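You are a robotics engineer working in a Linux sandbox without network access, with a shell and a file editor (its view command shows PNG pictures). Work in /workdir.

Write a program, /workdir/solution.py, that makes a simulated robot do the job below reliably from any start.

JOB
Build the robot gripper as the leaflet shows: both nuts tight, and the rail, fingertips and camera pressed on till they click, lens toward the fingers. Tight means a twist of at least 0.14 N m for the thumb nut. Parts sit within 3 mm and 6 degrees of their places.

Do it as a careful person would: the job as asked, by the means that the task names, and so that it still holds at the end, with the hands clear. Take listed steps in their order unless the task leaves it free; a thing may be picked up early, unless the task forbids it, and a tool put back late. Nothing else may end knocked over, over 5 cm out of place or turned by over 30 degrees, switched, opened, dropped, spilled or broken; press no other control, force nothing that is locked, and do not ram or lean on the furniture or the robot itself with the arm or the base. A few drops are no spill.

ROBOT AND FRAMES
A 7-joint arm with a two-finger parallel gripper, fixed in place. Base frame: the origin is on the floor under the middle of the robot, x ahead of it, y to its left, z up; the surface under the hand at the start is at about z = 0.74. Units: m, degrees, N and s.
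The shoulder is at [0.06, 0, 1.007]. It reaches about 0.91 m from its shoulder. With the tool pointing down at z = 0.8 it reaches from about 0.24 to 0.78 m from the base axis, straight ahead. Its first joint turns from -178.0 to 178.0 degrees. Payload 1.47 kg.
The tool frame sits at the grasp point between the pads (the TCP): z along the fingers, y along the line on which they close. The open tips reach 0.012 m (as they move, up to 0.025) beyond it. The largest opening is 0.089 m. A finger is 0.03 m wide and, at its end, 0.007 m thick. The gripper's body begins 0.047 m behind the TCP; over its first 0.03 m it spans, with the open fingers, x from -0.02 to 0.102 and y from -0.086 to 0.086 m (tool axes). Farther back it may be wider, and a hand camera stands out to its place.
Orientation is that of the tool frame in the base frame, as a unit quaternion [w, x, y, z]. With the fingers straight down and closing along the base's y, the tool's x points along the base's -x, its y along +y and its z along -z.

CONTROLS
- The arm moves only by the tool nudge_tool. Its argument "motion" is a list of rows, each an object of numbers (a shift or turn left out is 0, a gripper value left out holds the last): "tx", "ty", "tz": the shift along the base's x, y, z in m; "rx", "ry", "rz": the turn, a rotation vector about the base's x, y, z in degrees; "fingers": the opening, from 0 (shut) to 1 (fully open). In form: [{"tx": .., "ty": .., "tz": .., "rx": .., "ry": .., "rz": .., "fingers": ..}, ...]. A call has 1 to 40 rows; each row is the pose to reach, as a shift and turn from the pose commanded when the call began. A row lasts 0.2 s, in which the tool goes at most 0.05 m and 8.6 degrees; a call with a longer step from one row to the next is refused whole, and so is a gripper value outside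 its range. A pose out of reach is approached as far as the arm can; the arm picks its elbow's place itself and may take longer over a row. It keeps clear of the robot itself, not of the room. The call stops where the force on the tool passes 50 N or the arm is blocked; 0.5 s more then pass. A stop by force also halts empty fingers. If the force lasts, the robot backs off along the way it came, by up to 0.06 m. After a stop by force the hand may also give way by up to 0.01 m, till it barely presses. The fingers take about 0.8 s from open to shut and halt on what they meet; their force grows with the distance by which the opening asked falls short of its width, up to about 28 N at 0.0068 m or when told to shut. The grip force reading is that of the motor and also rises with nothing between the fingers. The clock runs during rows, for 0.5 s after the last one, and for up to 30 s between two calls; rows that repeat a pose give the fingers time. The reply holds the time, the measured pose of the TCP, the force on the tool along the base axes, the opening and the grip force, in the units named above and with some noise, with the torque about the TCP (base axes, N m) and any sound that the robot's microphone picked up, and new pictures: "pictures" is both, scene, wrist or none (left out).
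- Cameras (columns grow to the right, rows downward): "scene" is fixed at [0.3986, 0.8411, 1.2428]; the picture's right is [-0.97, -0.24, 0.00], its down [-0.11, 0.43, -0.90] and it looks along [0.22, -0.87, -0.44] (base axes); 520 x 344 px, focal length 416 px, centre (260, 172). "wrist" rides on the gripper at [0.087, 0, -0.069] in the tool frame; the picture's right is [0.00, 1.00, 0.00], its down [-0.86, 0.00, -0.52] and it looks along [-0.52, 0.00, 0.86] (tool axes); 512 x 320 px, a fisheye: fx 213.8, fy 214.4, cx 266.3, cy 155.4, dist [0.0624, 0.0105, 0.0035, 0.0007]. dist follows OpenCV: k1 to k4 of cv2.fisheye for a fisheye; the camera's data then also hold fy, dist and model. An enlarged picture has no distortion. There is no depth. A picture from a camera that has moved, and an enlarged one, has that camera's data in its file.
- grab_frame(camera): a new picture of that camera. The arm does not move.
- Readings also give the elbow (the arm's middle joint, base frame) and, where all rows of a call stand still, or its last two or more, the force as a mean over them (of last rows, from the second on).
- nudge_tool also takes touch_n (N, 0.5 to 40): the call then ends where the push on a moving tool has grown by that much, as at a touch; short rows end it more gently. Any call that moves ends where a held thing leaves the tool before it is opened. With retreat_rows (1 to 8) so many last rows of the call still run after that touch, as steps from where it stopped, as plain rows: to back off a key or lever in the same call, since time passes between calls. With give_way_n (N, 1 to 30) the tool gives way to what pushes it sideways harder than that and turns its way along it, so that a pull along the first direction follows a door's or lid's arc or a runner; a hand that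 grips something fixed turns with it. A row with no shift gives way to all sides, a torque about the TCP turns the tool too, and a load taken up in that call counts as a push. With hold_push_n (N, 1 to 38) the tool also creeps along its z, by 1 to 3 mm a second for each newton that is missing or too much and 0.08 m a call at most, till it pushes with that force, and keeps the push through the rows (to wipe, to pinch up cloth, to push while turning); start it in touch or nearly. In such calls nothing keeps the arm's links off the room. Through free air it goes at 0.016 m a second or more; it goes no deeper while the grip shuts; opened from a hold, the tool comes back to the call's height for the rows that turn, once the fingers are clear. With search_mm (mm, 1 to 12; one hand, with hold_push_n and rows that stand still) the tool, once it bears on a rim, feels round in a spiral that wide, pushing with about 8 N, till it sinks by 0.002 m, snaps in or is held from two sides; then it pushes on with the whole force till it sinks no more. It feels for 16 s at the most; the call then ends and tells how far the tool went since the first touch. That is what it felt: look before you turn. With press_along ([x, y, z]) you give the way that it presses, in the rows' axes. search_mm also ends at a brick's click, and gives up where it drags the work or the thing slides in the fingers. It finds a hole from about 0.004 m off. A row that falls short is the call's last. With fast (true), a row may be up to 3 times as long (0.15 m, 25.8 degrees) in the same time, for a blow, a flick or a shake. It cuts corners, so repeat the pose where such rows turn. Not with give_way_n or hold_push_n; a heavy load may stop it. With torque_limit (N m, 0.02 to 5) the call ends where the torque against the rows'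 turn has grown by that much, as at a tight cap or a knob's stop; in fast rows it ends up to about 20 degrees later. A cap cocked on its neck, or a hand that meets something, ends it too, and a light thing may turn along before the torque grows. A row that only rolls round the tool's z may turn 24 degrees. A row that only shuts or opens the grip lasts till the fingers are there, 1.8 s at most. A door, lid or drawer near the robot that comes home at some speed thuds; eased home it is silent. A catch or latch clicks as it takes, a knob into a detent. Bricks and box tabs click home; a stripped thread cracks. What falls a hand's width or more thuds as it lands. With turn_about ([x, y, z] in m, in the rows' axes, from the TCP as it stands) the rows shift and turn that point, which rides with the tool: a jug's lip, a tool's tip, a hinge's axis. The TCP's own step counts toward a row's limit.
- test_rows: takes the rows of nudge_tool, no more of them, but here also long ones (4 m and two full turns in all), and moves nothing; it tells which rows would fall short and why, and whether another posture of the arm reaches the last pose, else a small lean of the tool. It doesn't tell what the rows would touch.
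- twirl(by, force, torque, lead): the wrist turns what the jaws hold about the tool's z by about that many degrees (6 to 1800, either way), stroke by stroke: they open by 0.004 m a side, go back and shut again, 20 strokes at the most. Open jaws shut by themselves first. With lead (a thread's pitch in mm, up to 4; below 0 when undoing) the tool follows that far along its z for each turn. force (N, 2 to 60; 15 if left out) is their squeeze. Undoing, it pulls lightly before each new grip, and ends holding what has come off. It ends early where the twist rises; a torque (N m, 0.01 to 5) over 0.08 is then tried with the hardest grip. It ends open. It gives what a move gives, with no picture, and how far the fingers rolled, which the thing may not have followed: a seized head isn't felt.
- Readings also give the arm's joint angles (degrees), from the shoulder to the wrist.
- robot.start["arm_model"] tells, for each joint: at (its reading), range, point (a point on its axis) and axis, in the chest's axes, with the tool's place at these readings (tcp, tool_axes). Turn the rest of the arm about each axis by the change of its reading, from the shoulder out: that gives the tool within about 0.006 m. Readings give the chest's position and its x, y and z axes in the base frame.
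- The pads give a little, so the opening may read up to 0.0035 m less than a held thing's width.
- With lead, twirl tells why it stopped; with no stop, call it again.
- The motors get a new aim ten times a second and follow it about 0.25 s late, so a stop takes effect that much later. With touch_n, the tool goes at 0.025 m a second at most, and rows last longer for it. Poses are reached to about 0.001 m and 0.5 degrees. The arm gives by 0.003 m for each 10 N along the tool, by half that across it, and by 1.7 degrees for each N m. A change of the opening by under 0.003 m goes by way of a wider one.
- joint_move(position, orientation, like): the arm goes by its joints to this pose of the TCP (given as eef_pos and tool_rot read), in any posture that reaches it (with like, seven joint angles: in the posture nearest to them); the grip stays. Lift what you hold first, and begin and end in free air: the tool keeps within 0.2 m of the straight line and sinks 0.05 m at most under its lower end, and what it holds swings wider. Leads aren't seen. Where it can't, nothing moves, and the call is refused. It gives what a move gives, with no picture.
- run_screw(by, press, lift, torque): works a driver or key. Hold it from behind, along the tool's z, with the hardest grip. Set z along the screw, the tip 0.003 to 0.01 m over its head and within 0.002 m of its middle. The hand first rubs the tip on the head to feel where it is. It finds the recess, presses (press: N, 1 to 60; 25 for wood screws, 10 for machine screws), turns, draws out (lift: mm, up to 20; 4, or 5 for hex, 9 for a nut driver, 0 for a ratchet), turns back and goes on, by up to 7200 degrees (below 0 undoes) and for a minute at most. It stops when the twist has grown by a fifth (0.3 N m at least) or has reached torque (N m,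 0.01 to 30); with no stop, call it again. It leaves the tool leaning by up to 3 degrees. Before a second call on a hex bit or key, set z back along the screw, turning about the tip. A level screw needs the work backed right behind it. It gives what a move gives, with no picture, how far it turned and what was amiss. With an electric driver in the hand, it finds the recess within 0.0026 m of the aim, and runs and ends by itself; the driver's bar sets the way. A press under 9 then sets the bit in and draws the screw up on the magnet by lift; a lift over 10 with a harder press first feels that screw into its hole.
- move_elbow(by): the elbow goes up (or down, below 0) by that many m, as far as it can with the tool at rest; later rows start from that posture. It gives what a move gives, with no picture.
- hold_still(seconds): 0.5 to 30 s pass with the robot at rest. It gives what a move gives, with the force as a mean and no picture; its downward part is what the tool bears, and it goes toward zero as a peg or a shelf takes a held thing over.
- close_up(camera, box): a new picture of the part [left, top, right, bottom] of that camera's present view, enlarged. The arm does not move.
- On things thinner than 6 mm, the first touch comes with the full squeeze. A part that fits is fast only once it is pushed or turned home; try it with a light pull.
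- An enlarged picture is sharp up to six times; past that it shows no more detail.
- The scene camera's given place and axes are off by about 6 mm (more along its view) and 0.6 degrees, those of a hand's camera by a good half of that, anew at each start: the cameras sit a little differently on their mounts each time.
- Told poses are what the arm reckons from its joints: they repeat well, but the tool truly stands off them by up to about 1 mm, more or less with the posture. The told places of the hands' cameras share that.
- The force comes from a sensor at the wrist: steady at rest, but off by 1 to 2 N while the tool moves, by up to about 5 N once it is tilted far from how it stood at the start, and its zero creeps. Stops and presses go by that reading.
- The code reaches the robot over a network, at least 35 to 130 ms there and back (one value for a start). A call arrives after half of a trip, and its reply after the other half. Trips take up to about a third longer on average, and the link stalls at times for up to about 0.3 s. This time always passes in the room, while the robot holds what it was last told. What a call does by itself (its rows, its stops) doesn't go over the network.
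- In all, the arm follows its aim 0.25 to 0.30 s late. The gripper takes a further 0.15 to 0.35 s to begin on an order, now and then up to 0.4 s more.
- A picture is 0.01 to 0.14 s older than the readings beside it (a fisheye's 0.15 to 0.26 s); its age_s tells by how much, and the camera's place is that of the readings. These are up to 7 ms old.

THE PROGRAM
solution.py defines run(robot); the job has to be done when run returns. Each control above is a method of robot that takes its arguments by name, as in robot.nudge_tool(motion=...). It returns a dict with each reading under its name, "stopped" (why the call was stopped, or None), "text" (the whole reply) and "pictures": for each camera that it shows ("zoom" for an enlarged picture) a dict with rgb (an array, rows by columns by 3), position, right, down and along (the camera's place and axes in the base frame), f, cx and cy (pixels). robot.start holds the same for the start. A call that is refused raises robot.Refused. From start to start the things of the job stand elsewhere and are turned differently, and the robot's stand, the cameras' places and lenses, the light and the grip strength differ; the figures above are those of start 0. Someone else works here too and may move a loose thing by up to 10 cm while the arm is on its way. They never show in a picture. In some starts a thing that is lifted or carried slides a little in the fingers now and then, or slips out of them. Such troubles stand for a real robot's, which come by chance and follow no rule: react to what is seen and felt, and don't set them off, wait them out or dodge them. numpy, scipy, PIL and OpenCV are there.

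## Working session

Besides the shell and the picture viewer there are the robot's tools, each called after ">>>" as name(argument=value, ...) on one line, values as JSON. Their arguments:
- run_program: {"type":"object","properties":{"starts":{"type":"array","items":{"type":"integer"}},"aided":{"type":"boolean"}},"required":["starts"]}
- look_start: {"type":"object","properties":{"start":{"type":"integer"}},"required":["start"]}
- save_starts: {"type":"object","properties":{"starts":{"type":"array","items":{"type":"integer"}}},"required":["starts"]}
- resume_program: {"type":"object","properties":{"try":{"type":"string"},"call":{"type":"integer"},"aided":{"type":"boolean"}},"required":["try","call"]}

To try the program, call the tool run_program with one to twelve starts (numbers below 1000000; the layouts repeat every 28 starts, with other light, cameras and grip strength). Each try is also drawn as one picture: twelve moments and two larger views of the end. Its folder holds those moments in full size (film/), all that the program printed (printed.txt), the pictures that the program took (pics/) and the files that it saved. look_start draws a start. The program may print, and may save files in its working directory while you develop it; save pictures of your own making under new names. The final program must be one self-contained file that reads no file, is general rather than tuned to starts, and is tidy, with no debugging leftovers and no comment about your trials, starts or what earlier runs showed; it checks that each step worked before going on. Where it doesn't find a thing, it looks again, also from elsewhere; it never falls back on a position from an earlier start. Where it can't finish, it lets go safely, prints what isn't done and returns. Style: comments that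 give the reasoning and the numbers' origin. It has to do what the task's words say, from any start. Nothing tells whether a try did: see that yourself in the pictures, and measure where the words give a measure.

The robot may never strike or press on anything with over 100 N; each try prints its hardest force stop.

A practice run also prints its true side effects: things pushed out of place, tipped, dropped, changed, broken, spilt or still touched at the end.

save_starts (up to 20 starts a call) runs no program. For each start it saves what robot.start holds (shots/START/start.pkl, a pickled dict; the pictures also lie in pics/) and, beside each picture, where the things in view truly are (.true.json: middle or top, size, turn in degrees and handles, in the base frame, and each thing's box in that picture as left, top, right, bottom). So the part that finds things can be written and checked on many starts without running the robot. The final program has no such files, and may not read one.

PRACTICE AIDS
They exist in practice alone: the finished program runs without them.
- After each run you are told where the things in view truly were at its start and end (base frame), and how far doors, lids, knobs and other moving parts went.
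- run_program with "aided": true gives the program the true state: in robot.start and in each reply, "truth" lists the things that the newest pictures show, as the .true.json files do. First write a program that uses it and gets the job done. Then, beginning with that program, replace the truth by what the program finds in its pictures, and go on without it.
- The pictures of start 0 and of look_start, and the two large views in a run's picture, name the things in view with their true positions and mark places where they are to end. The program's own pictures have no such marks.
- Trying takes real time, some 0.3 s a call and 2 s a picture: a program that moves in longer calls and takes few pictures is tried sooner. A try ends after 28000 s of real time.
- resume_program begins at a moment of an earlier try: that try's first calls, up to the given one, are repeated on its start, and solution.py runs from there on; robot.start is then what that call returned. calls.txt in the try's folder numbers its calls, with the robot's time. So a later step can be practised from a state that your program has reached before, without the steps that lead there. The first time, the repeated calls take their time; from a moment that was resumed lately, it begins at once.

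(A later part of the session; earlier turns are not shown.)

```bash
cd /workdir; ls; ls src dev runs; wc -l src/*.py
```

```text
dev
pics
runs
shots
solution.py
src
start0
dev:
ba.pkl
ba.py
cam0.py
collect.py
dims.py
exp1.py
fingercal.py
leafA.png
leafB.png
lib.py
rect.py
shapes.py
t_cal.py
t_det.py
t_fit.py
truth.py

runs:
002_start1
004_start0
005_start0
006_start0
007_start13
008_start13
009_start1
009_start13
009_start26
009_start9
010_start13
011_start0
011_start4

src:
a_geom.py
b_parts.py
c_view.py
d_hand.py
e_arm.py
f_table.py
g_find.py
h_room.py
i_grasp.py
j_scene.py
  198 src/a_geom.py
  132 src/b_parts.py
  152 src/c_view.py
   81 src/d_hand.py
  133 src/e_arm.py
   67 src/f_table.py
  182 src/g_find.py
  121 src/h_room.py
  151 src/i_grasp.py
  157 src/j_scene.py
 1374 total
```

```bash
cd /workdir; cat src/a_geom.py src/b_parts.py
```

```text
import collections
import functools
import itertools
import math

import cv2
import numpy as np
from scipy.spatial import ConvexHull
from scipy.spatial.transform import Rotation

MM = 1e-3
UP = np.array([0.0, 0.0, 1.0])


# ---------------------------------------------------------------------------
# Rigid motions. A pose is a 4 x 4 matrix, in metres; angles are in degrees.
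# ---------------------------------------------------------------------------

def pose(rot=None, at=(0, 0, 0)):
    T = np.eye(4)
    if rot is not None:
        T[:3, :3] = rot
    T[:3, 3] = at
    return T


def turn(axis, angle):
    c, s = math.cos(math.radians(angle)), math.sin(math.radians(angle))
    return np.array({'x': [[1, 0, 0], [0, c, -s], [0, s, c]],
                     'y': [[c, 0, s], [0, 1, 0], [-s, 0, c]],
                     'z': [[c, -s, 0], [s, c, 0], [0, 0, 1]]}[axis], float)


def inverse(T):
    return pose(T[:3, :3].T, -T[:3, :3].T @ T[:3, 3])


def apply(T, points):
    return np.asarray(points) @ T[:3, :3].T + T[:3, 3]


def shifted(T, by):
    return pose(T[:3, :3], T[:3, 3] + by)


def rotvec(rot):
    return Rotation.from_matrix(rot).as_rotvec()


def twisted(T, step, about):
    """T shifted by step[:3] and turned by the rotation vector step[3:] about a point."""
    rot = Rotation.from_rotvec(step[3:]).as_matrix()
    return pose(rot @ T[:3, :3], rot @ (T[:3, 3] - about) + about + step[:3])


def angle_between(A, B):
    cosine = (np.trace(A[:3, :3].T @ B[:3, :3]) - 1) / 2
    return math.degrees(math.acos(min(1.0, max(-1.0, cosine))))


def heading(vector):
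    return math.degrees(math.atan2(vector[1], vector[0]))


def unit(v):
    return v / (np.linalg.norm(v, axis=-1, keepdims=True) + 1e-12)


# ---------------------------------------------------------------------------
# Solids: unions of convex prisms, with prisms cut out of them. Sizes in mm.
# ---------------------------------------------------------------------------

def rect(width, depth, radius=0.0, at=(0, 0), steps=4):
    """Outline of a rectangle with round corners, counter-clockwise."""
    points = []
    for k, (sx, sy) in enumerate(((1, 1), (-1, 1), (-1, -1), (1, -1))):
        for a in np.radians(90 * k + np.linspace(0, 90, steps + 1 if radius else 1)):
            p = (at[0] + sx * (width / 2 - radius) + radius * math.cos(a),
                 at[1] + sy * (depth / 2 - radius) + radius * math.sin(a))
            if not points or min(math.dist(p, points[-1]), math.dist(p, points[0])) > 1e-6:
                points.append(p)
    return points


def disc(diameter, at=(0, 0), steps=4):
    return rect(diameter, diameter, diameter / 2, at, steps)


class Prism:
    """A convex outline drawn out along an axis; without a colour it is a hollow."""
    AXES = {'z': (0, 1, 2), 'y': (0, 2, 1), 'x': (1, 2, 0)}

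    def __init__(self, outline, low, high, colour=None, axis='z'):
        self.outline = np.array(outline, float) * MM
        self.low, self.high, self.colour = low * MM, high * MM, colour
        self.frame = np.eye(3)[list(self.AXES[axis])]
        self.sides = np.roll(self.outline, -1, 0) - self.outline
        self.normals = unit(self.sides[:, ::-1] * (1, -1))
        self.offsets = (self.normals * self.outline).sum(1)

    def contains(self, points):
        local = points @ self.frame.T
        inside = (local[:, 2] > self.low) & (local[:, 2] < self.high)
        inside[inside] = (local[inside, :2] @ self.normals.T < self.offsets).all(1)
        return inside

    def corners(self):
        return np.vstack([np.c_[self.outline, np.full(len(self.outline), h)]
                          for h in (self.low, self.high)]) @ self.frame

    def edges(self):
        """Each edge as its two ends, the normals of its two faces, and whether it is rounded."""
        for i, (p, side, n) in enumerate(zip(self.outline, self.sides, self.normals)):
            before = self.normals[i - 1]
            yield np.array([(*p, self.low), (*p, self.high), (*before, 0), (*n, 0)]) @ self.frame, before @ n > 0.9
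            for h, way in ((self.low, -1), (self.high, 1)):
                yield np.array([(*p, h), (*(p + side), h), (0, 0, way), (*n, 0)]) @ self.frame, False


class Solid:
    """A shape with what vision and planning need: edge points, surface points and a voxel grid."""

    def __init__(self, prisms, spacing=1.5, voxel=0.5):
        self.prisms, self.voxel = prisms, voxel * MM
        self.corners = np.vstack([p.corners() for p in prisms if p.colour])
        self.low, self.high = self.corners.min(0), self.corners.max(0)
        self.centre = (self.low + self.high) / 2
        self.radius = np.linalg.norm(self.high - self.low) / 2
        self.sample_edges(spacing * MM)
        self.grid = None

    def material(self, points):
        """For each point the number of the prism that fills it, or -1."""
        which = np.full(len(points), -1)
        for k, prism in enumerate(self.prisms):
            which[prism.contains(points)] = k if prism.colour else -1
        return which

    def sample_edges(self, spacing):
        rows = []
        for prism in self.prisms:
            for (a, b, n1, n2), rounded in prism.edges():
                count = max(1, round(np.linalg.norm(b - a) / spacing))
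                rows += [(*(a + (b - a) * (k + 0.5) / count), *unit(b - a), *n1, *n2, rounded)
                         for k in range(count)]
        rows = np.array(rows)
        # Two faces part the space round an edge into four wedges. It is a true
        # edge of the solid where one or three of them are filled.
        point, n1, n2 = rows[:, :3], rows[:, 6:9], rows[:, 9:12]
        outward, across = unit(n1 + n2), unit(n1 - n2)
        probes = (-outward, -across, across, outward)
        filled = np.stack([self.material(point + 0.05 * MM * way) >= 0 for way in probes], 1)
        keep = filled.sum(1) % 2 == 1
        self.kept = keep
        self.points, self.tangents = point[keep], rows[keep, 3:6]
        self.n1, self.n2, self.rounded, self.filled = n1[keep], n2[keep], rows[keep, 12] > 0, filled[keep]

    def facing(self, eye):
        """Which edge points face the eye (given in the solid's frame), and which of them are outline."""
        sight = eye - self.points
        wedge = 2 * ((sight * self.n1).sum(1) > 0) + ((sight * self.n2).sum(1) > 0)
        rows = np.arange(len(wedge))
        front = ~self.filled[rows, wedge]
        outline = front & ~self.filled[rows, 3 - wedge]
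        return np.where(self.rounded, outline, front), outline

    def voxels(self):
        if self.grid is None:
            axes = [np.arange(a + self.voxel / 2, b, self.voxel) for a, b in zip(self.low, self.high)]
            grid = np.zeros([len(a) for a in axes], bool)
            for prism in self.prisms:
                order = prism.frame.argmax(1)
                u, v, w = (axes[k] for k in order)
                # Half a voxel is shaved off, so that a line of sight along a face stays free.
                shave = self.voxel * (0.5 if prism.colour else -0.5)
                plane = np.stack(np.meshgrid(u, v, indexing='ij'), -1)
                inside = (plane @ prism.normals.T < prism.offsets - shave).all(-1)
                block = inside[..., None] & (w > prism.low + shave) & (w < prism.high - shave)
                grid[block.transpose(np.argsort(order))] = bool(prism.colour)
            self.grid = np.pad(grid, 1)
        return self.grid

    def occupies(self, points):
        grid = self.voxels()
        index = np.clip(((points - self.low) / self.voxel + 1).astype(int), 0, np.array(grid.shape) - 1)
        return grid[index[..., 0], index[..., 1], index[..., 2]]

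    def hides(self, points, eye):
        """Which of the points (in the solid's frame) it hides from the eye."""
        way = unit(eye - points) + 1e-9
        a, b = (self.low - points) / way, (self.high - points) / way
        near = np.maximum(np.minimum(a, b).max(1), self.voxel)
        far = np.minimum(np.maximum(a, b).min(1), np.linalg.norm(eye - points, axis=1))
        hidden = far > near
        if hidden.any():
            along = near[hidden, None] + (far - near)[hidden, None] * np.linspace(0, 1, 28) ** 1.5
            hidden[hidden] = self.occupies(points[hidden, None] + along[..., None] * way[hidden, None]).any(1)
        return hidden


# ---------------------------------------------------------------------------
# The kit. Sizes are in mm, measured in enlarged pictures. Each part's frame has
# its origin in the middle of its underside and stands as in the leaflet, with
# x along the rail and y toward the camera post.
# ---------------------------------------------------------------------------

def at(x=0.0, y=0.0, z=0.0, yaw=0.0):
    return pose(turn('z', yaw), np.array([x, y, z]) * MM)


class Grip:
    """Two opposite faces to hold: the axis across them, and the box (mm) that they bound."""

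    def __init__(self, axis, x, y, z, cost=0.0):
        box = np.array([(-v, v) if np.isscalar(v) else v for v in (x, y, z)]) * MM
        # In the grip's frame, as in the tool's, the fingers close along y.
        rot = {'x': turn('z', 90), 'y': np.eye(3), 'z': turn('x', 90)}[axis]
        self.frame, self.cost = pose(rot, box.mean(1)), cost
        self.size = np.abs(rot.T @ np.ptp(box, axis=1))


class Kind(Solid):
    """A kind of part. Its twins are the turns that leave it the same; lies is how it is laid out."""

    def __init__(self, name, prisms, grips=(), twins=(), lies=np.eye(3), **options):
        super().__init__(prisms, **options)
        self.name, self.colour, self.grips = name, prisms[0].colour, grips
        self.twins, self.usual = [np.eye(4), *twins], self.resting(lies)

    def resting(self, rot):
        """The pose in which the part, so turned, stands on the plane z = 0 over the origin."""
        return pose(rot, (*-(rot @ self.centre)[:2], -(self.corners @ rot[2]).min()))

    def weight_at(self):
        return self.low + (np.argwhere(self.voxels()).mean(0) - 0.5) * self.voxel

    def rests(self):
        """The ways in which the part can lie on a table and bear a tilt of 6 degrees, the usual one first."""
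        found, arms = [self.usual], self.corners - self.weight_at
        for down in ConvexHull(self.corners).equations[:, :3]:
            rot = Rotation.align_vectors([-UP], [down])[0].as_matrix()
            tilted = np.array([(turn('x', 1) @ turn('z', a) @ rot)[2] for a in range(0, 360, 15)])
            rise = (-arms @ tilted.T).max(0) / (arms @ down).max() - 1
            known = any((rest @ twin)[2, :3] @ down < -0.998 for rest in found for twin in self.twins)
            if rise.min() > math.radians(1) * math.tan(math.radians(6)) - 2e-4 and not known:
                found.append(self.resting(rot))
        return found


HALF_TURN = [at(yaw=180)]
SIDES = (1, -1)

FOOT = Kind('foot', [
    Prism(rect(169.8, 110, 9.8), 0, 13.8, 'slate'),
    *(Prism(disc(6, (62 * s, 0)), 13.8, 29.2, 'pin') for s in SIDES)], twins=HALF_TURN, spacing=2.5)
HOUSING = Kind('housing', [
    Prism(rect(149.65, 25.8, 12.9, steps=6), 0, 5.75, 'blue'),
    Prism(rect(49.75, 46.7, 2.8), 0, 35.75, 'blue'),
    Prism(rect(25.9, 43.9, 1, (0, 31.95)), 0, 23.7, 'blue'),
    Prism(rect(28.8, 34.7), 6, 35.75),
    Prism(rect(16.6, 12.4, 0, (0, 44)), 6, 23.7),
    *(Prism(disc(6.9, (62 * s, 0)), 0, 5.75) for s in SIDES)],
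    [Grip('x', 24.9, 20, (8, 35.7)), Grip('y', 22, 23.4, (25, 35.7), 0.3), Grip('x', 13, (25, 53), (0, 23.7), 1),
     Grip('y', (28, 62), 12.9, (0, 5.7), 2), Grip('y', (-62, -28), 12.9, (0, 5.7), 2)], spacing=2)
NUT = Kind('nut', [
    Prism(disc(21.5, steps=6), 3.6, 13.5, 'brass'),
    Prism(disc(16.3, steps=6), 0, 3.6, 'brass'),
    Prism(disc(6.7), 0, 13.5)],
    [Grip('y', 2, 10.9, (3.6, 13.5)), Grip('z', 6, 6, (0, 13.7), 0.5)],
    [at(yaw=a) for a in range(15, 360, 15)])
SERVO = Kind('servo', [
    Prism(rect(28, 34), 0, 39.6, 'black'),
    Prism(rect(6.1, 10), 39.6, 52, 'brass')],
    [Grip('x', 14, 17, (0, 39.6)), Grip('y', 14, 17, (0, 39.6))], HALF_TURN)
RAIL = Kind('rail', [
    Prism(rect(183.75, 47.2, 2.9), 0, 9.55, 'steel'),
    *(Prism(rect(61.8, 47.2, 3.1, (60.98 * s, 0)), 9.55, 15.5, 'steel') for s in SIDES),
    Prism(rect(171.1, 31), 9.55, 15.5),
    Prism(rect(28.75, 34.7), 0, 9.55)],
    [Grip('y', 28, 23.6, (0, 9.5)), Grip('y', (33, 88), 23.6, (0, 15.5), 2), Grip('y', (-88, -33), 23.6, (0, 15.5), 2)],
    HALF_TURN, spacing=2.5)
CRANK = Kind('crank', [
    Prism(rect(17.8, 53.9, 8.9, steps=5), 0, 9.5, 'red'),
    Prism(rect(6.5, 10.45), 0, 9.5),
    *(Prism(disc(5, (0, 18 * s)), 9.5, 19.9, 'pin') for s in SIDES)],
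    [Grip('x', 8.9, 18, (0, 9.5)), Grip('y', 2, 27, (0, 9.5), 1)], HALF_TURN)
SLIDER = Kind('slider', [
    Prism(rect(48, 30.1, 2), 0, 9.75, 'white'),
    Prism(rect(28, 30.1, 2, (10, 0)), 9.75, 27.75, 'white'),
    Prism(rect(14.6, 20.5, 0, (10, 0)), 10, 27.75),
    Prism(disc(5, (-16, 8)), 9.75, 20.1, 'pin')],
    [Grip('y', (-2, 22), 15, (0, 27.7)), Grip('x', (-4, 24), 13, (11, 27.7), 0.5), Grip('x', 24, 13, (0, 9.7), 0.5),
     Grip('z', (-2, 22), 14, (0, 27.8), 0.5)])
LINK = Kind('link', [
    Prism(rect(59, 12.9, 6.45, steps=5), 0, 7.6, 'yellow'),
    *(Prism(disc(6.15, (23 * s, 0)), 0, 7.6) for s in SIDES)],
    [Grip('y', 23, 6.45, (0, 7.6)), Grip('x', 29.5, 2, (0, 7.6), 1)],
    HALF_TURN + [pose(turn(axis, 180), (0, 0, 7.6 * MM)) for axis in 'xy'])
FINGER = Kind('finger', [
    Prism([(-10.5, 17.9), (10.8, 17.9), (10.6, 38.7), (-4.5, 65.1), (-21.9, 65.1), (-21.4, 56.6)],
          -9.9, 9.9, 'orange', 'y'),
    Prism(rect(14, 19.8), 0, 17.9, 'orange'),
    Prism(rect(8.1, 14, 0, (-13, 0)), 65.1, 83, 'orange')],
    [Grip('x', (-17, -9), 7, (66, 83)), Grip('x', 7, 9.9, (0, 17), 0.3), Grip('y', (-13, 3), 9.9, (30, 62))],
    lies=turn('x', 90))
FINGERTIP = Kind('fingertip', [
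    Prism(rect(17.8, 23.9, 2.1), 0, 31.5, 'black'),
    Prism(rect(8.7, 14.6), 0, 18)],
    [Grip('x', 8.9, 10, (0, 31.5)), Grip('y', 7, 12, (0, 31.5)), Grip('z', 8, 11, (0, 31.5), 0.5)], HALF_TURN)
POST = Kind('post', [
    Prism(rect(16, 12), 0, 49.5, 'green'),
    Prism([(-6, 49.5), (6, 49.5), (20, 81.5), (8, 81.5)], -8, 8, 'green', 'x'),
    Prism(rect(10, 8.1, 0, (0, 14)), 81.5, 92.6, 'green')],
    [Grip('x', 8, (6, 15), (66, 81)), Grip('x', 8, 6, (22, 49), 0.3), Grip('x', 5, (10, 18), (82.5, 93), 0.6),
     Grip('y', 5, (10, 18), (82.5, 93), 0.8), Grip('y', 8, 6, (10, 46), 0.8)])
CAMERA = Kind('camera', [
    Prism(rect(41.6, 24, 4), 0, 30.1, 'grey'),
    Prism(disc(17.7, (0, 17.6)), -17.8, -12, 'black', 'y'),
    Prism(rect(10.6, 8.7), 0, 12)],
    [Grip('x', 20.8, 8, (0, 30)), Grip('y', 7, (-17.8, 12), (11, 24), 1.5), Grip('z', 18, 10, (0, 30.1), 0.5)])

# What stands on the table besides: the post's rack, and the leaflet, which leans back from its lower edge.
RACK = Kind('rack', [
    Prism(rect(200, 60, 5), 0, 16, 'wood'),
    *(Prism(rect(15, 21, 0, (x, 0)), 4, 16) for x in (-50, 20))], spacing=2.5)
LEAFLET = Kind('leaflet', [Prism([(0, 0), (3, 0), (135, 264), (132, 264)], -210, 210, 'paper', 'x')],
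               spacing=6, voxel=2)
POST_IN_RACK = at(75, 0, 4)
```

```bash
cd /workdir; cat src/c_view.py src/d_hand.py src/e_arm.py
```

```text
# ---------------------------------------------------------------------------
# Pictures, and fitting a solid's edges to them
# ---------------------------------------------------------------------------

# The hand camera in the tool frame as the data sheet gives it: right, down, along, place.
NOMINAL_MOUNT = pose(np.array([[0, 1, 0], [-0.8559, 0, -0.5172], [-0.5172, 0, 0.8559]]).T, (0.0868, 0, -0.0688))


class View:
    """An enlarged (distortion-free) picture of the hand camera, taken with the TCP at a given place."""

    def __init__(self, picture, tcp, mount):
        # A picture's axes are given to more places than the tool's own reading.
        axes = Rotation.from_matrix(np.c_[picture['right'], picture['down'], picture['along']]).as_matrix()
        self.tool = pose(axes @ NOMINAL_MOUNT[:3, :3].T, tcp)
        self.f, self.middle = picture['f'], np.array([picture['cx'], picture['cy']]) - 0.5
        self.size = np.array(picture['rgb'].shape[1::-1])
        # On a logarithmic scale an edge is as strong in shadow as in full light.
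        self.log = np.log(picture['rgb'].astype(np.float32) + 12)
        self.blurred = {}
        self.place(mount)

    def place(self, mount):
        self.camera = self.tool @ mount
        self.eye = self.camera[:3, 3]

    def project(self, points):
        local = (points - self.eye) @ self.camera[:3, :3]
        depth = np.maximum(local[..., 2:], 0.01)
        return local[..., :2] / depth * self.f + self.middle

    def sight(self, pixels):
        rays = (np.asarray(pixels, float) - self.middle) / self.f
        return np.concatenate([rays, np.ones_like(rays[..., :1])], -1) @ self.camera[:3, :3].T

    def onto(self, pixels, height):
        way = self.sight(pixels)
        return self.eye + way * (height - self.eye[2]) / np.minimum(way[..., 2:], -0.05)

    def within(self, pixels, margin=3):
        return ((pixels > margin) & (pixels < self.size - 1 - margin)).all(-1)

    def smooth(self, sigma):
        if sigma not in self.blurred:
            self.blurred[sigma] = cv2.GaussianBlur(self.log, (0, 0), sigma)
        return self.blurred[sigma]


def lookup(image, pixels):
    flat = pixels.reshape(-1, pixels.shape[-2], 2).astype(np.float32)
    values = cv2.remap(image, flat, None, cv2.INTER_LINEAR, borderMode=cv2.BORDER_REPLICATE)
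    return values.reshape(pixels.shape[:-1] + image.shape[2:])


def contrast(step):
    """The size of a step in log colour. A change of hue counts more: shadows and gloss have little."""
    grey = step.mean(-1, keepdims=True)
    return np.sqrt(grey[..., 0] ** 2 + 2.0 * ((step - grey) ** 2).sum(-1))


def seen_edges(view, group, motion, others):
    """The edge points of a moved group that the view should show, with their directions and worth.

    The points are given as they stood before the motion. An outline is worth more than an edge
    between two faces of one colour, which the light may hide.
    """
    placed = [(solid, motion @ T) for solid, T in group]
    rows = []
    for (solid, T), (_, before) in zip(placed, group):
        front, outline = solid.facing(apply(inverse(T), view.eye))
        front &= view.within(view.project(apply(T, solid.points)))
        rows.append(np.c_[apply(before, solid.points[front]), solid.tangents[front] @ before[:3, :3].T,
                          np.where(outline[front], 1.0, 0.4)])
    rows = np.vstack(rows)
    for solid, T in [*placed, *others]:
        back = inverse(T)
        rows = rows[~solid.hides(apply(back @ motion, rows[:, :3]), apply(back, view.eye))]
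    return rows[:, :3], rows[:, 3:6], rows[:, 6]


def match_edges(view, points, tangents, reach):
    """Look across each projected edge point, up to reach (m) either way, for the picture's edge.

    Returns how far off it lies (m), along which direction in space, and a weight for its clearness.
    """
    pixels = view.project(points)
    along = view.project(points + MM * tangents) - pixels
    scale = view.f / np.linalg.norm(points - view.eye, axis=1)
    side_on = np.linalg.norm(along, axis=1) / (scale * MM)
    along = unit(along)
    normal = along[:, ::-1] * (1, -1)
    span = max(2.5, reach * np.median(scale))
    stride = max(0.5, span / 16)
    offsets = np.arange(-math.ceil(span / stride) - 2, math.ceil(span / stride) + 3) * stride
    image = view.smooth(1.0 if stride < 1.5 else 2.0)
    line = pixels[:, None] + offsets[:, None] * normal[:, None]
    profile = sum(lookup(image, line + k * along[:, None]) for k in (-2, 0, 2)) / 3
    slope = contrast(profile[:, 2:] - profile[:, :-2]) / (2 * min(stride, 1.5))
    left, mid, right = slope[:, :-2], slope[:, 1:-1], slope[:, 2:]
    offsets = offsets[2:-2]
    peak = (mid >= left) & (mid > right)
    merit = peak * mid / (mid + 0.03) * np.exp(-(offsets / span) ** 2)
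    rows, best = np.arange(len(points)), merit.argmax(1)
    a, b, c = left[rows, best], mid[rows, best], right[rows, best]
    offset = offsets[best] + stride * np.clip((a - c) / np.minimum(2 * (a - 2 * b + c), -1e-9), -0.5, 0.5)
    # Picture grain alone makes slopes of about 0.006 a pixel.
    weight = peak[rows, best] * np.clip((b - 0.006) / 0.02, 0, 1) * np.clip(side_on * 3 - 0.5, 0, 1)
    across = np.c_[normal, -(normal * (pixels - view.middle)).sum(1) / view.f] @ view.camera[:3, :3].T
    depth = (points - view.eye) @ view.camera[:3, 2]
    return offset * depth / view.f / np.linalg.norm(across, axis=1), unit(across), weight


Fit = collections.namedtuple('Fit', 'motion share count spread')


def fit(views, group, frame, doubt, reaches, others=()):
    """Move a rigid group of (solid, pose) pairs till its edges lie on those of the pictures.

    doubt says how far the group may be off, along (mm) and about (degrees) the axes of frame.
    reaches (mm) say how far each round looks for the edges. Returns the motion, the share and the
    number of edge points that the pictures bear out, and the doubt that is left.
    """
    about, axes = frame[:3, 3], np.kron(np.eye(2), frame[:3, :3])
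    units = np.repeat([MM, math.radians(1)], 3)
    prior = axes @ np.diag((np.array(doubt) * units) ** -2.0) @ axes.T
    motion, total, since = np.eye(4), np.zeros(6), math.inf
    size = max(np.linalg.norm(apply(T, solid.centre) - about) + solid.radius for solid, T in group)
    for reach in np.array(reaches) * MM:
        if since > 2 * MM:
            seen, since = [seen_edges(view, group, motion, others) for view in views], 0
        normal, slope, borne, count = prior.copy(), -prior @ total, 0, 0
        for view, (points, tangents, worth) in zip(views, seen):
            if len(points) < 4:
                continue
            points = apply(motion, points)
            off, across, weight = match_edges(view, points, tangents @ motion[:3, :3].T, reach)
            pixel = np.linalg.norm(points - view.eye, axis=1) / view.f
            borne += worth @ ((np.abs(off) < np.maximum(0.4 * MM, pixel)) * np.minimum(1, 2 * weight))
            count += worth.sum()
            # An edge is found to about 0.1 mm, but neighbours err alike, so a picture counts as 60 points.
            weight = weight / (1 + (off / np.maximum(0.4 * reach, pixel)) ** 2) ** 2
            weight *= min(1, 60 / len(points)) / np.maximum(0.1 * MM, 0.4 * pixel) ** 2
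            rows = np.c_[across, np.cross(points - about, across)]
            normal += rows.T @ (rows * weight[:, None])
            slope += rows.T @ (weight * off)
        step = np.linalg.solve(normal, slope)
        motion, total, about = twisted(motion, step, about), total + step, about + step[:3]
        since += np.linalg.norm(step[:3]) + size * np.linalg.norm(step[3:])
    spread = np.sqrt(np.diag(axes.T @ np.linalg.inv(normal) @ axes)) / units
    return Fit(motion, borne / max(count, 1), borne, spread)


# ---------------------------------------------------------------------------
# The hand: its shape in the tool frame (mm), and the camera's true place on it
# ---------------------------------------------------------------------------

FULL_GAP = 0.089


def tip_reach(gap):
    """How far the fingers end beyond the TCP. They swing on 55 mm links, from 25 mm shut to 12 mm open."""
    return (math.sqrt(55 ** 2 - (gap / MM / 2 - 9) ** 2) - 29.8) * MM


def hand_boxes(gap):
    """The fingers and the rest of the hand, as two lists of boxes (x, y and z ranges in mm)."""
    g, tip = gap / MM / 2, tip_reach(gap) / MM
    knuckle = 58 + 0.62 * g
    fingers = [((-16, 16), (g, g + 7), (tip - 20, tip)), ((-15, 15), (g, g + 13), (tip - 48, tip - 18))]
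    linkage = [((-18, 18), (g + 2, g + 33), (tip - 70, tip - 42)), ((-9, 9), (g + 20, knuckle), (-90, -32 - 0.4 * g))]
    fingers, linkage = ([(x, sorted(np.multiply(y, s)), z) for x, y, z in boxes for s in SIDES]
                        for boxes in (fingers, linkage))
    body = [((-25, 25), (-52, 52), (-80, -47)), ((-38, 38), (-52, 52), (-150, -80)), ((-59, -35), (-25, 25), (-127, -76)),
            ((69, 108), (-15, 15), (-99, -57)), ((35, 75), (-6, 6), (-125, -85)), ((-46, 46), (-62, 62), (-215, -150))]
    return fingers, linkage + body


class Boxes:
    """A shape made of boxes along the axes."""

    def __init__(self, boxes):
        self.low, self.high = np.moveaxis(np.array(boxes, float) * MM, -1, 0)

    def holds(self, points):
        """For each row of points, whether any of them lies in a box."""
        return np.any([((points > low) & (points < high)).all(-1).any(-1) for low, high in zip(self.low, self.high)], 0)

    def hides(self, points, eye):
        way = (eye - points)[:, None] + 1e-9
        a, b = (self.low - points[:, None]) / way, (self.high - points[:, None]) / way
        return (np.maximum(np.minimum(a, b).max(-1), 0) < np.minimum(np.maximum(a, b).min(-1), 1)).any(1)


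def hand_shadow(gap):
    """What of the hand stands before its own camera, made 1 mm fatter but for the pads' faces."""
    fingers, rest = hand_boxes(gap)
    return Boxes([np.add(box, ((-1, 1), (-0.3, 1) if box[1][0] >= 0 else (-1, 0.3), (0, 0.5)))
                  for box in fingers + rest[:2]] + [rest[4]])


class FingerOutline:
    """The straight stretches of the open fingers' outline, as the hand camera sees them."""
    # From and to, for one finger: x, y from the pad's face, and z from the tip.
    LINES = (((-14.45, 0, -37), (-14.45, 0, -7)), ((-10, 0, -0.87), (10, 0, -0.87)),
             ((15.06, 2.8, -0.85), (15.06, 6.2, -0.85)), ((16.28, 6.81, -15), (16.28, 6.81, -6)))

    def __init__(self, gap):
        ends = np.array(self.LINES) * MM + (0, gap / 2, tip_reach(gap))
        ends = np.vstack([ends * (1, s, 1) for s in SIDES])
        self.points = np.vstack([np.linspace(a, b, 10) for a, b in ends])
        self.tangents = np.repeat(unit(ends[:, 1] - ends[:, 0]), 10, 0)
        self.centre, self.radius = np.zeros(3), gap

    def facing(self, eye):
        return np.ones((2, len(self.points)), bool)

    def hides(self, points, eye):
        return np.zeros(len(points), bool)


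def mount_from_fingers(views, gap):
    """The camera's true place on the tool, and how well the pictures bear it out."""
    for view in views:
        # Black-on-black edges within a finger must not distract from its outline.
        view.log = np.maximum(view.log, np.percentile(view.log, 20) + 0.25)
        view.tool = np.eye(4)
        view.place(NOMINAL_MOUNT)
    fits = [fit(views, [(FingerOutline(gap), np.eye(4))], NOMINAL_MOUNT, (4, 4, 4, 0.6, 0.6, 0.6),
                (reach, reach, 4, 3, 2, 1.5, 1, 0.6, 0.5, 0.5)) for reach in (5, 8, 12)]
    best = max(fits, key=lambda f: f.share)
    return inverse(best.motion) @ NOMINAL_MOUNT, best.share


# ---------------------------------------------------------------------------
# The arm: reach, paths, and the calls that move it
# ---------------------------------------------------------------------------

SHOULDER = np.array([0.06, 0.0, 1.007])
DOWN = np.diag([1.0, -1.0, -1.0])
# From the arm model: the wrist's bend lies 0.247 m behind the TCP and 0.076 m
# aside, the forearm is 0.351 m long, and with the upper arm it spans 0.649 m.
HAND_LENGTH, WRIST_OFFSET, FOREARM, ARM_SPAN = 0.247, 0.076, 0.351, 0.649


def wrist_of(tools):
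    """Where the wrist's bend stands for these tool poses, with its offset turned to the shoulder."""
    axis = tools[..., :3, 2]
    back = tools[..., :3, 3] - HAND_LENGTH * axis
    home = SHOULDER - back
    return back + WRIST_OFFSET * unit(home - (home * axis).sum(-1, keepdims=True) * axis)


def spare_reach(tools):
    """By how much the arm could stretch further; below zero the pose is out of reach."""
    return ARM_SPAN - np.linalg.norm(wrist_of(tools) - SHOULDER, axis=-1)


def polar(tools):
    """Tool poses as bearing, radius, height, lean outward, lean sideways and roll.

    The bearing is about the first joint's angle and the roll about the last one's, negated,
    so a straight line in these numbers keeps both joints within their range.
    """
    x, y, z = np.moveaxis(tools[..., :3, 3] - SHOULDER * (1, 1, 0), -1, 0)
    bearing = np.arctan2(y, x)
    local = Rotation.from_rotvec(-bearing[..., None] * UP).as_matrix() @ tools[..., :3, :3]
    axis = local[..., 2]
    lean = unit(axis[..., :2]) * np.arccos(np.clip(-axis[..., 2:], -1, 1))
    level = Rotation.from_rotvec(np.stack([-lean[..., 1], lean[..., 0], 0 * x], -1)).as_matrix() @ local
    roll = np.arctan2(level[..., 1, 0], level[..., 0, 0])
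    return np.stack([np.degrees(bearing), np.hypot(x, y), z,
                     *np.moveaxis(np.degrees(lean), -1, 0), np.degrees(roll)], -1)


def from_polar(numbers):
    bearing, radius, height, outward, sideways, roll = numbers
    lean = Rotation.from_rotvec([sideways, -outward, 0], degrees=True).as_matrix()
    spin = turn('z', bearing)
    return pose(spin @ lean @ turn('z', roll) @ DOWN, spin @ (radius, 0, height) + SHOULDER * (1, 1, 0))


def between(A, B, share):
    step = np.r_[B[:3, 3] - A[:3, 3], rotvec(B[:3, :3] @ A[:3, :3].T)]
    return twisted(A, step * share, A[:3, 3])


def paced(path, pace):
    """Poses along a path, one for each row, with a soft start and stop; pace 1 is 0.047 m or 8 degrees a row."""
    lengths = [max(np.linalg.norm(B[:3, 3] - A[:3, 3]) / 0.047, angle_between(A, B) / 8.0, 1e-6)
               for A, B in zip(path, path[1:])]
    marks = np.r_[0, np.cumsum(lengths)]
    for count in itertools.count(1):
        k = np.arange(count)
        steps = np.minimum(pace, np.minimum(0.35 * (k + 1), 0.1 + 0.35 * k[::-1]))
        if steps.sum() >= marks[-1]:
            break
    places = np.interp(np.cumsum(steps) / steps.sum() * marks[-1], marks, np.arange(len(path)))
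    legs = np.minimum(places.astype(int), len(path) - 2)
    return [between(path[k], path[k + 1], at - k) for k, at in zip(legs, places)]


def fisheye_pixels(picture, local):
    """Pixels of the hand camera's full picture for points in its own frame."""
    aside = np.linalg.norm(local[..., :2], axis=-1, keepdims=True) + 1e-9
    angle = np.arctan2(aside, local[..., 2:])
    bent = angle * (1 + sum(k * angle ** (2 * n + 2) for n, k in enumerate(picture['dist'])))
    return local[..., :2] / aside * bent * (picture['f'], picture['fy']) + (picture['cx'], picture['cy'])


class Arm:
    """The robot's controls, in terms of tool poses."""

    def __init__(self, robot):
        self.robot, self.lens = robot, robot.start['pictures']['wrist']
        self.mount = NOMINAL_MOUNT
        self.note(robot.start)

    def note(self, reply):
        w, x, y, z = reply['tool_rot']
        self.reply = reply
        self.tool = pose(Rotation.from_quat([x, y, z, w]).as_matrix(), reply['eef_pos'])
        self.gap = reply['finger_gap']
        return reply

    def numbers(self):
        """The present pose in polar numbers, with the roll unwrapped to suit the last joint."""
        numbers = polar(self.tool)
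        numbers[5] -= 360 * round((numbers[5] + self.reply['joint angles'][6]) / 360)
        return numbers

    def rows(self, poses, gap=None):
        rows = []
        for T in poses:
            values = np.r_[T[:3, 3] - self.tool[:3, 3], np.degrees(rotvec(T[:3, :3] @ self.tool[:3, :3].T))]
            rows.append(dict(zip(('tx', 'ty', 'tz', 'rx', 'ry', 'rz'), map(float, values))))
            if gap is not None:
                rows[-1]['fingers'] = float(np.clip(gap / FULL_GAP, 0, 1))
        return rows

    def nudge(self, poses, gap=None, **options):
        return self.note(self.robot.nudge_tool(motion=self.rows(poses, gap), **options))

    def follow(self, path, gap=None, pace=1.0):
        """Go along a path from the present pose. True if nothing stopped the arm."""
        poses = paced([self.tool, *path], pace)
        for k in range(0, len(poses), 38):
            if self.nudge(poses[k:k + 38], gap)['stopped']:
                return False
        return True

    def look(self, points, least=86):
        """An enlarged picture that holds these points. 86 px is the box that is enlarged six times."""
        pixels = fisheye_pixels(self.lens, apply(inverse(self.tool @ self.mount), points))
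        height, width = self.lens['rgb'].shape[:2]
        low, high = np.clip([pixels.min(0), pixels.max(0)], 0, (width, height))
        half = min(max(least, *(high - low)), height) / 2
        x, y = np.clip((low + high) / 2, half, (width - half, height - half))
        return self.zoom([x - half, y - half, x + half, y + half])

    def zoom(self, box):
        picture = self.robot.close_up(camera='wrist', box=[int(round(v)) for v in box])['pictures']['zoom']
        view = View(picture, self.tool[:3, 3], self.mount)
        self.tool = view.tool
        return view
```

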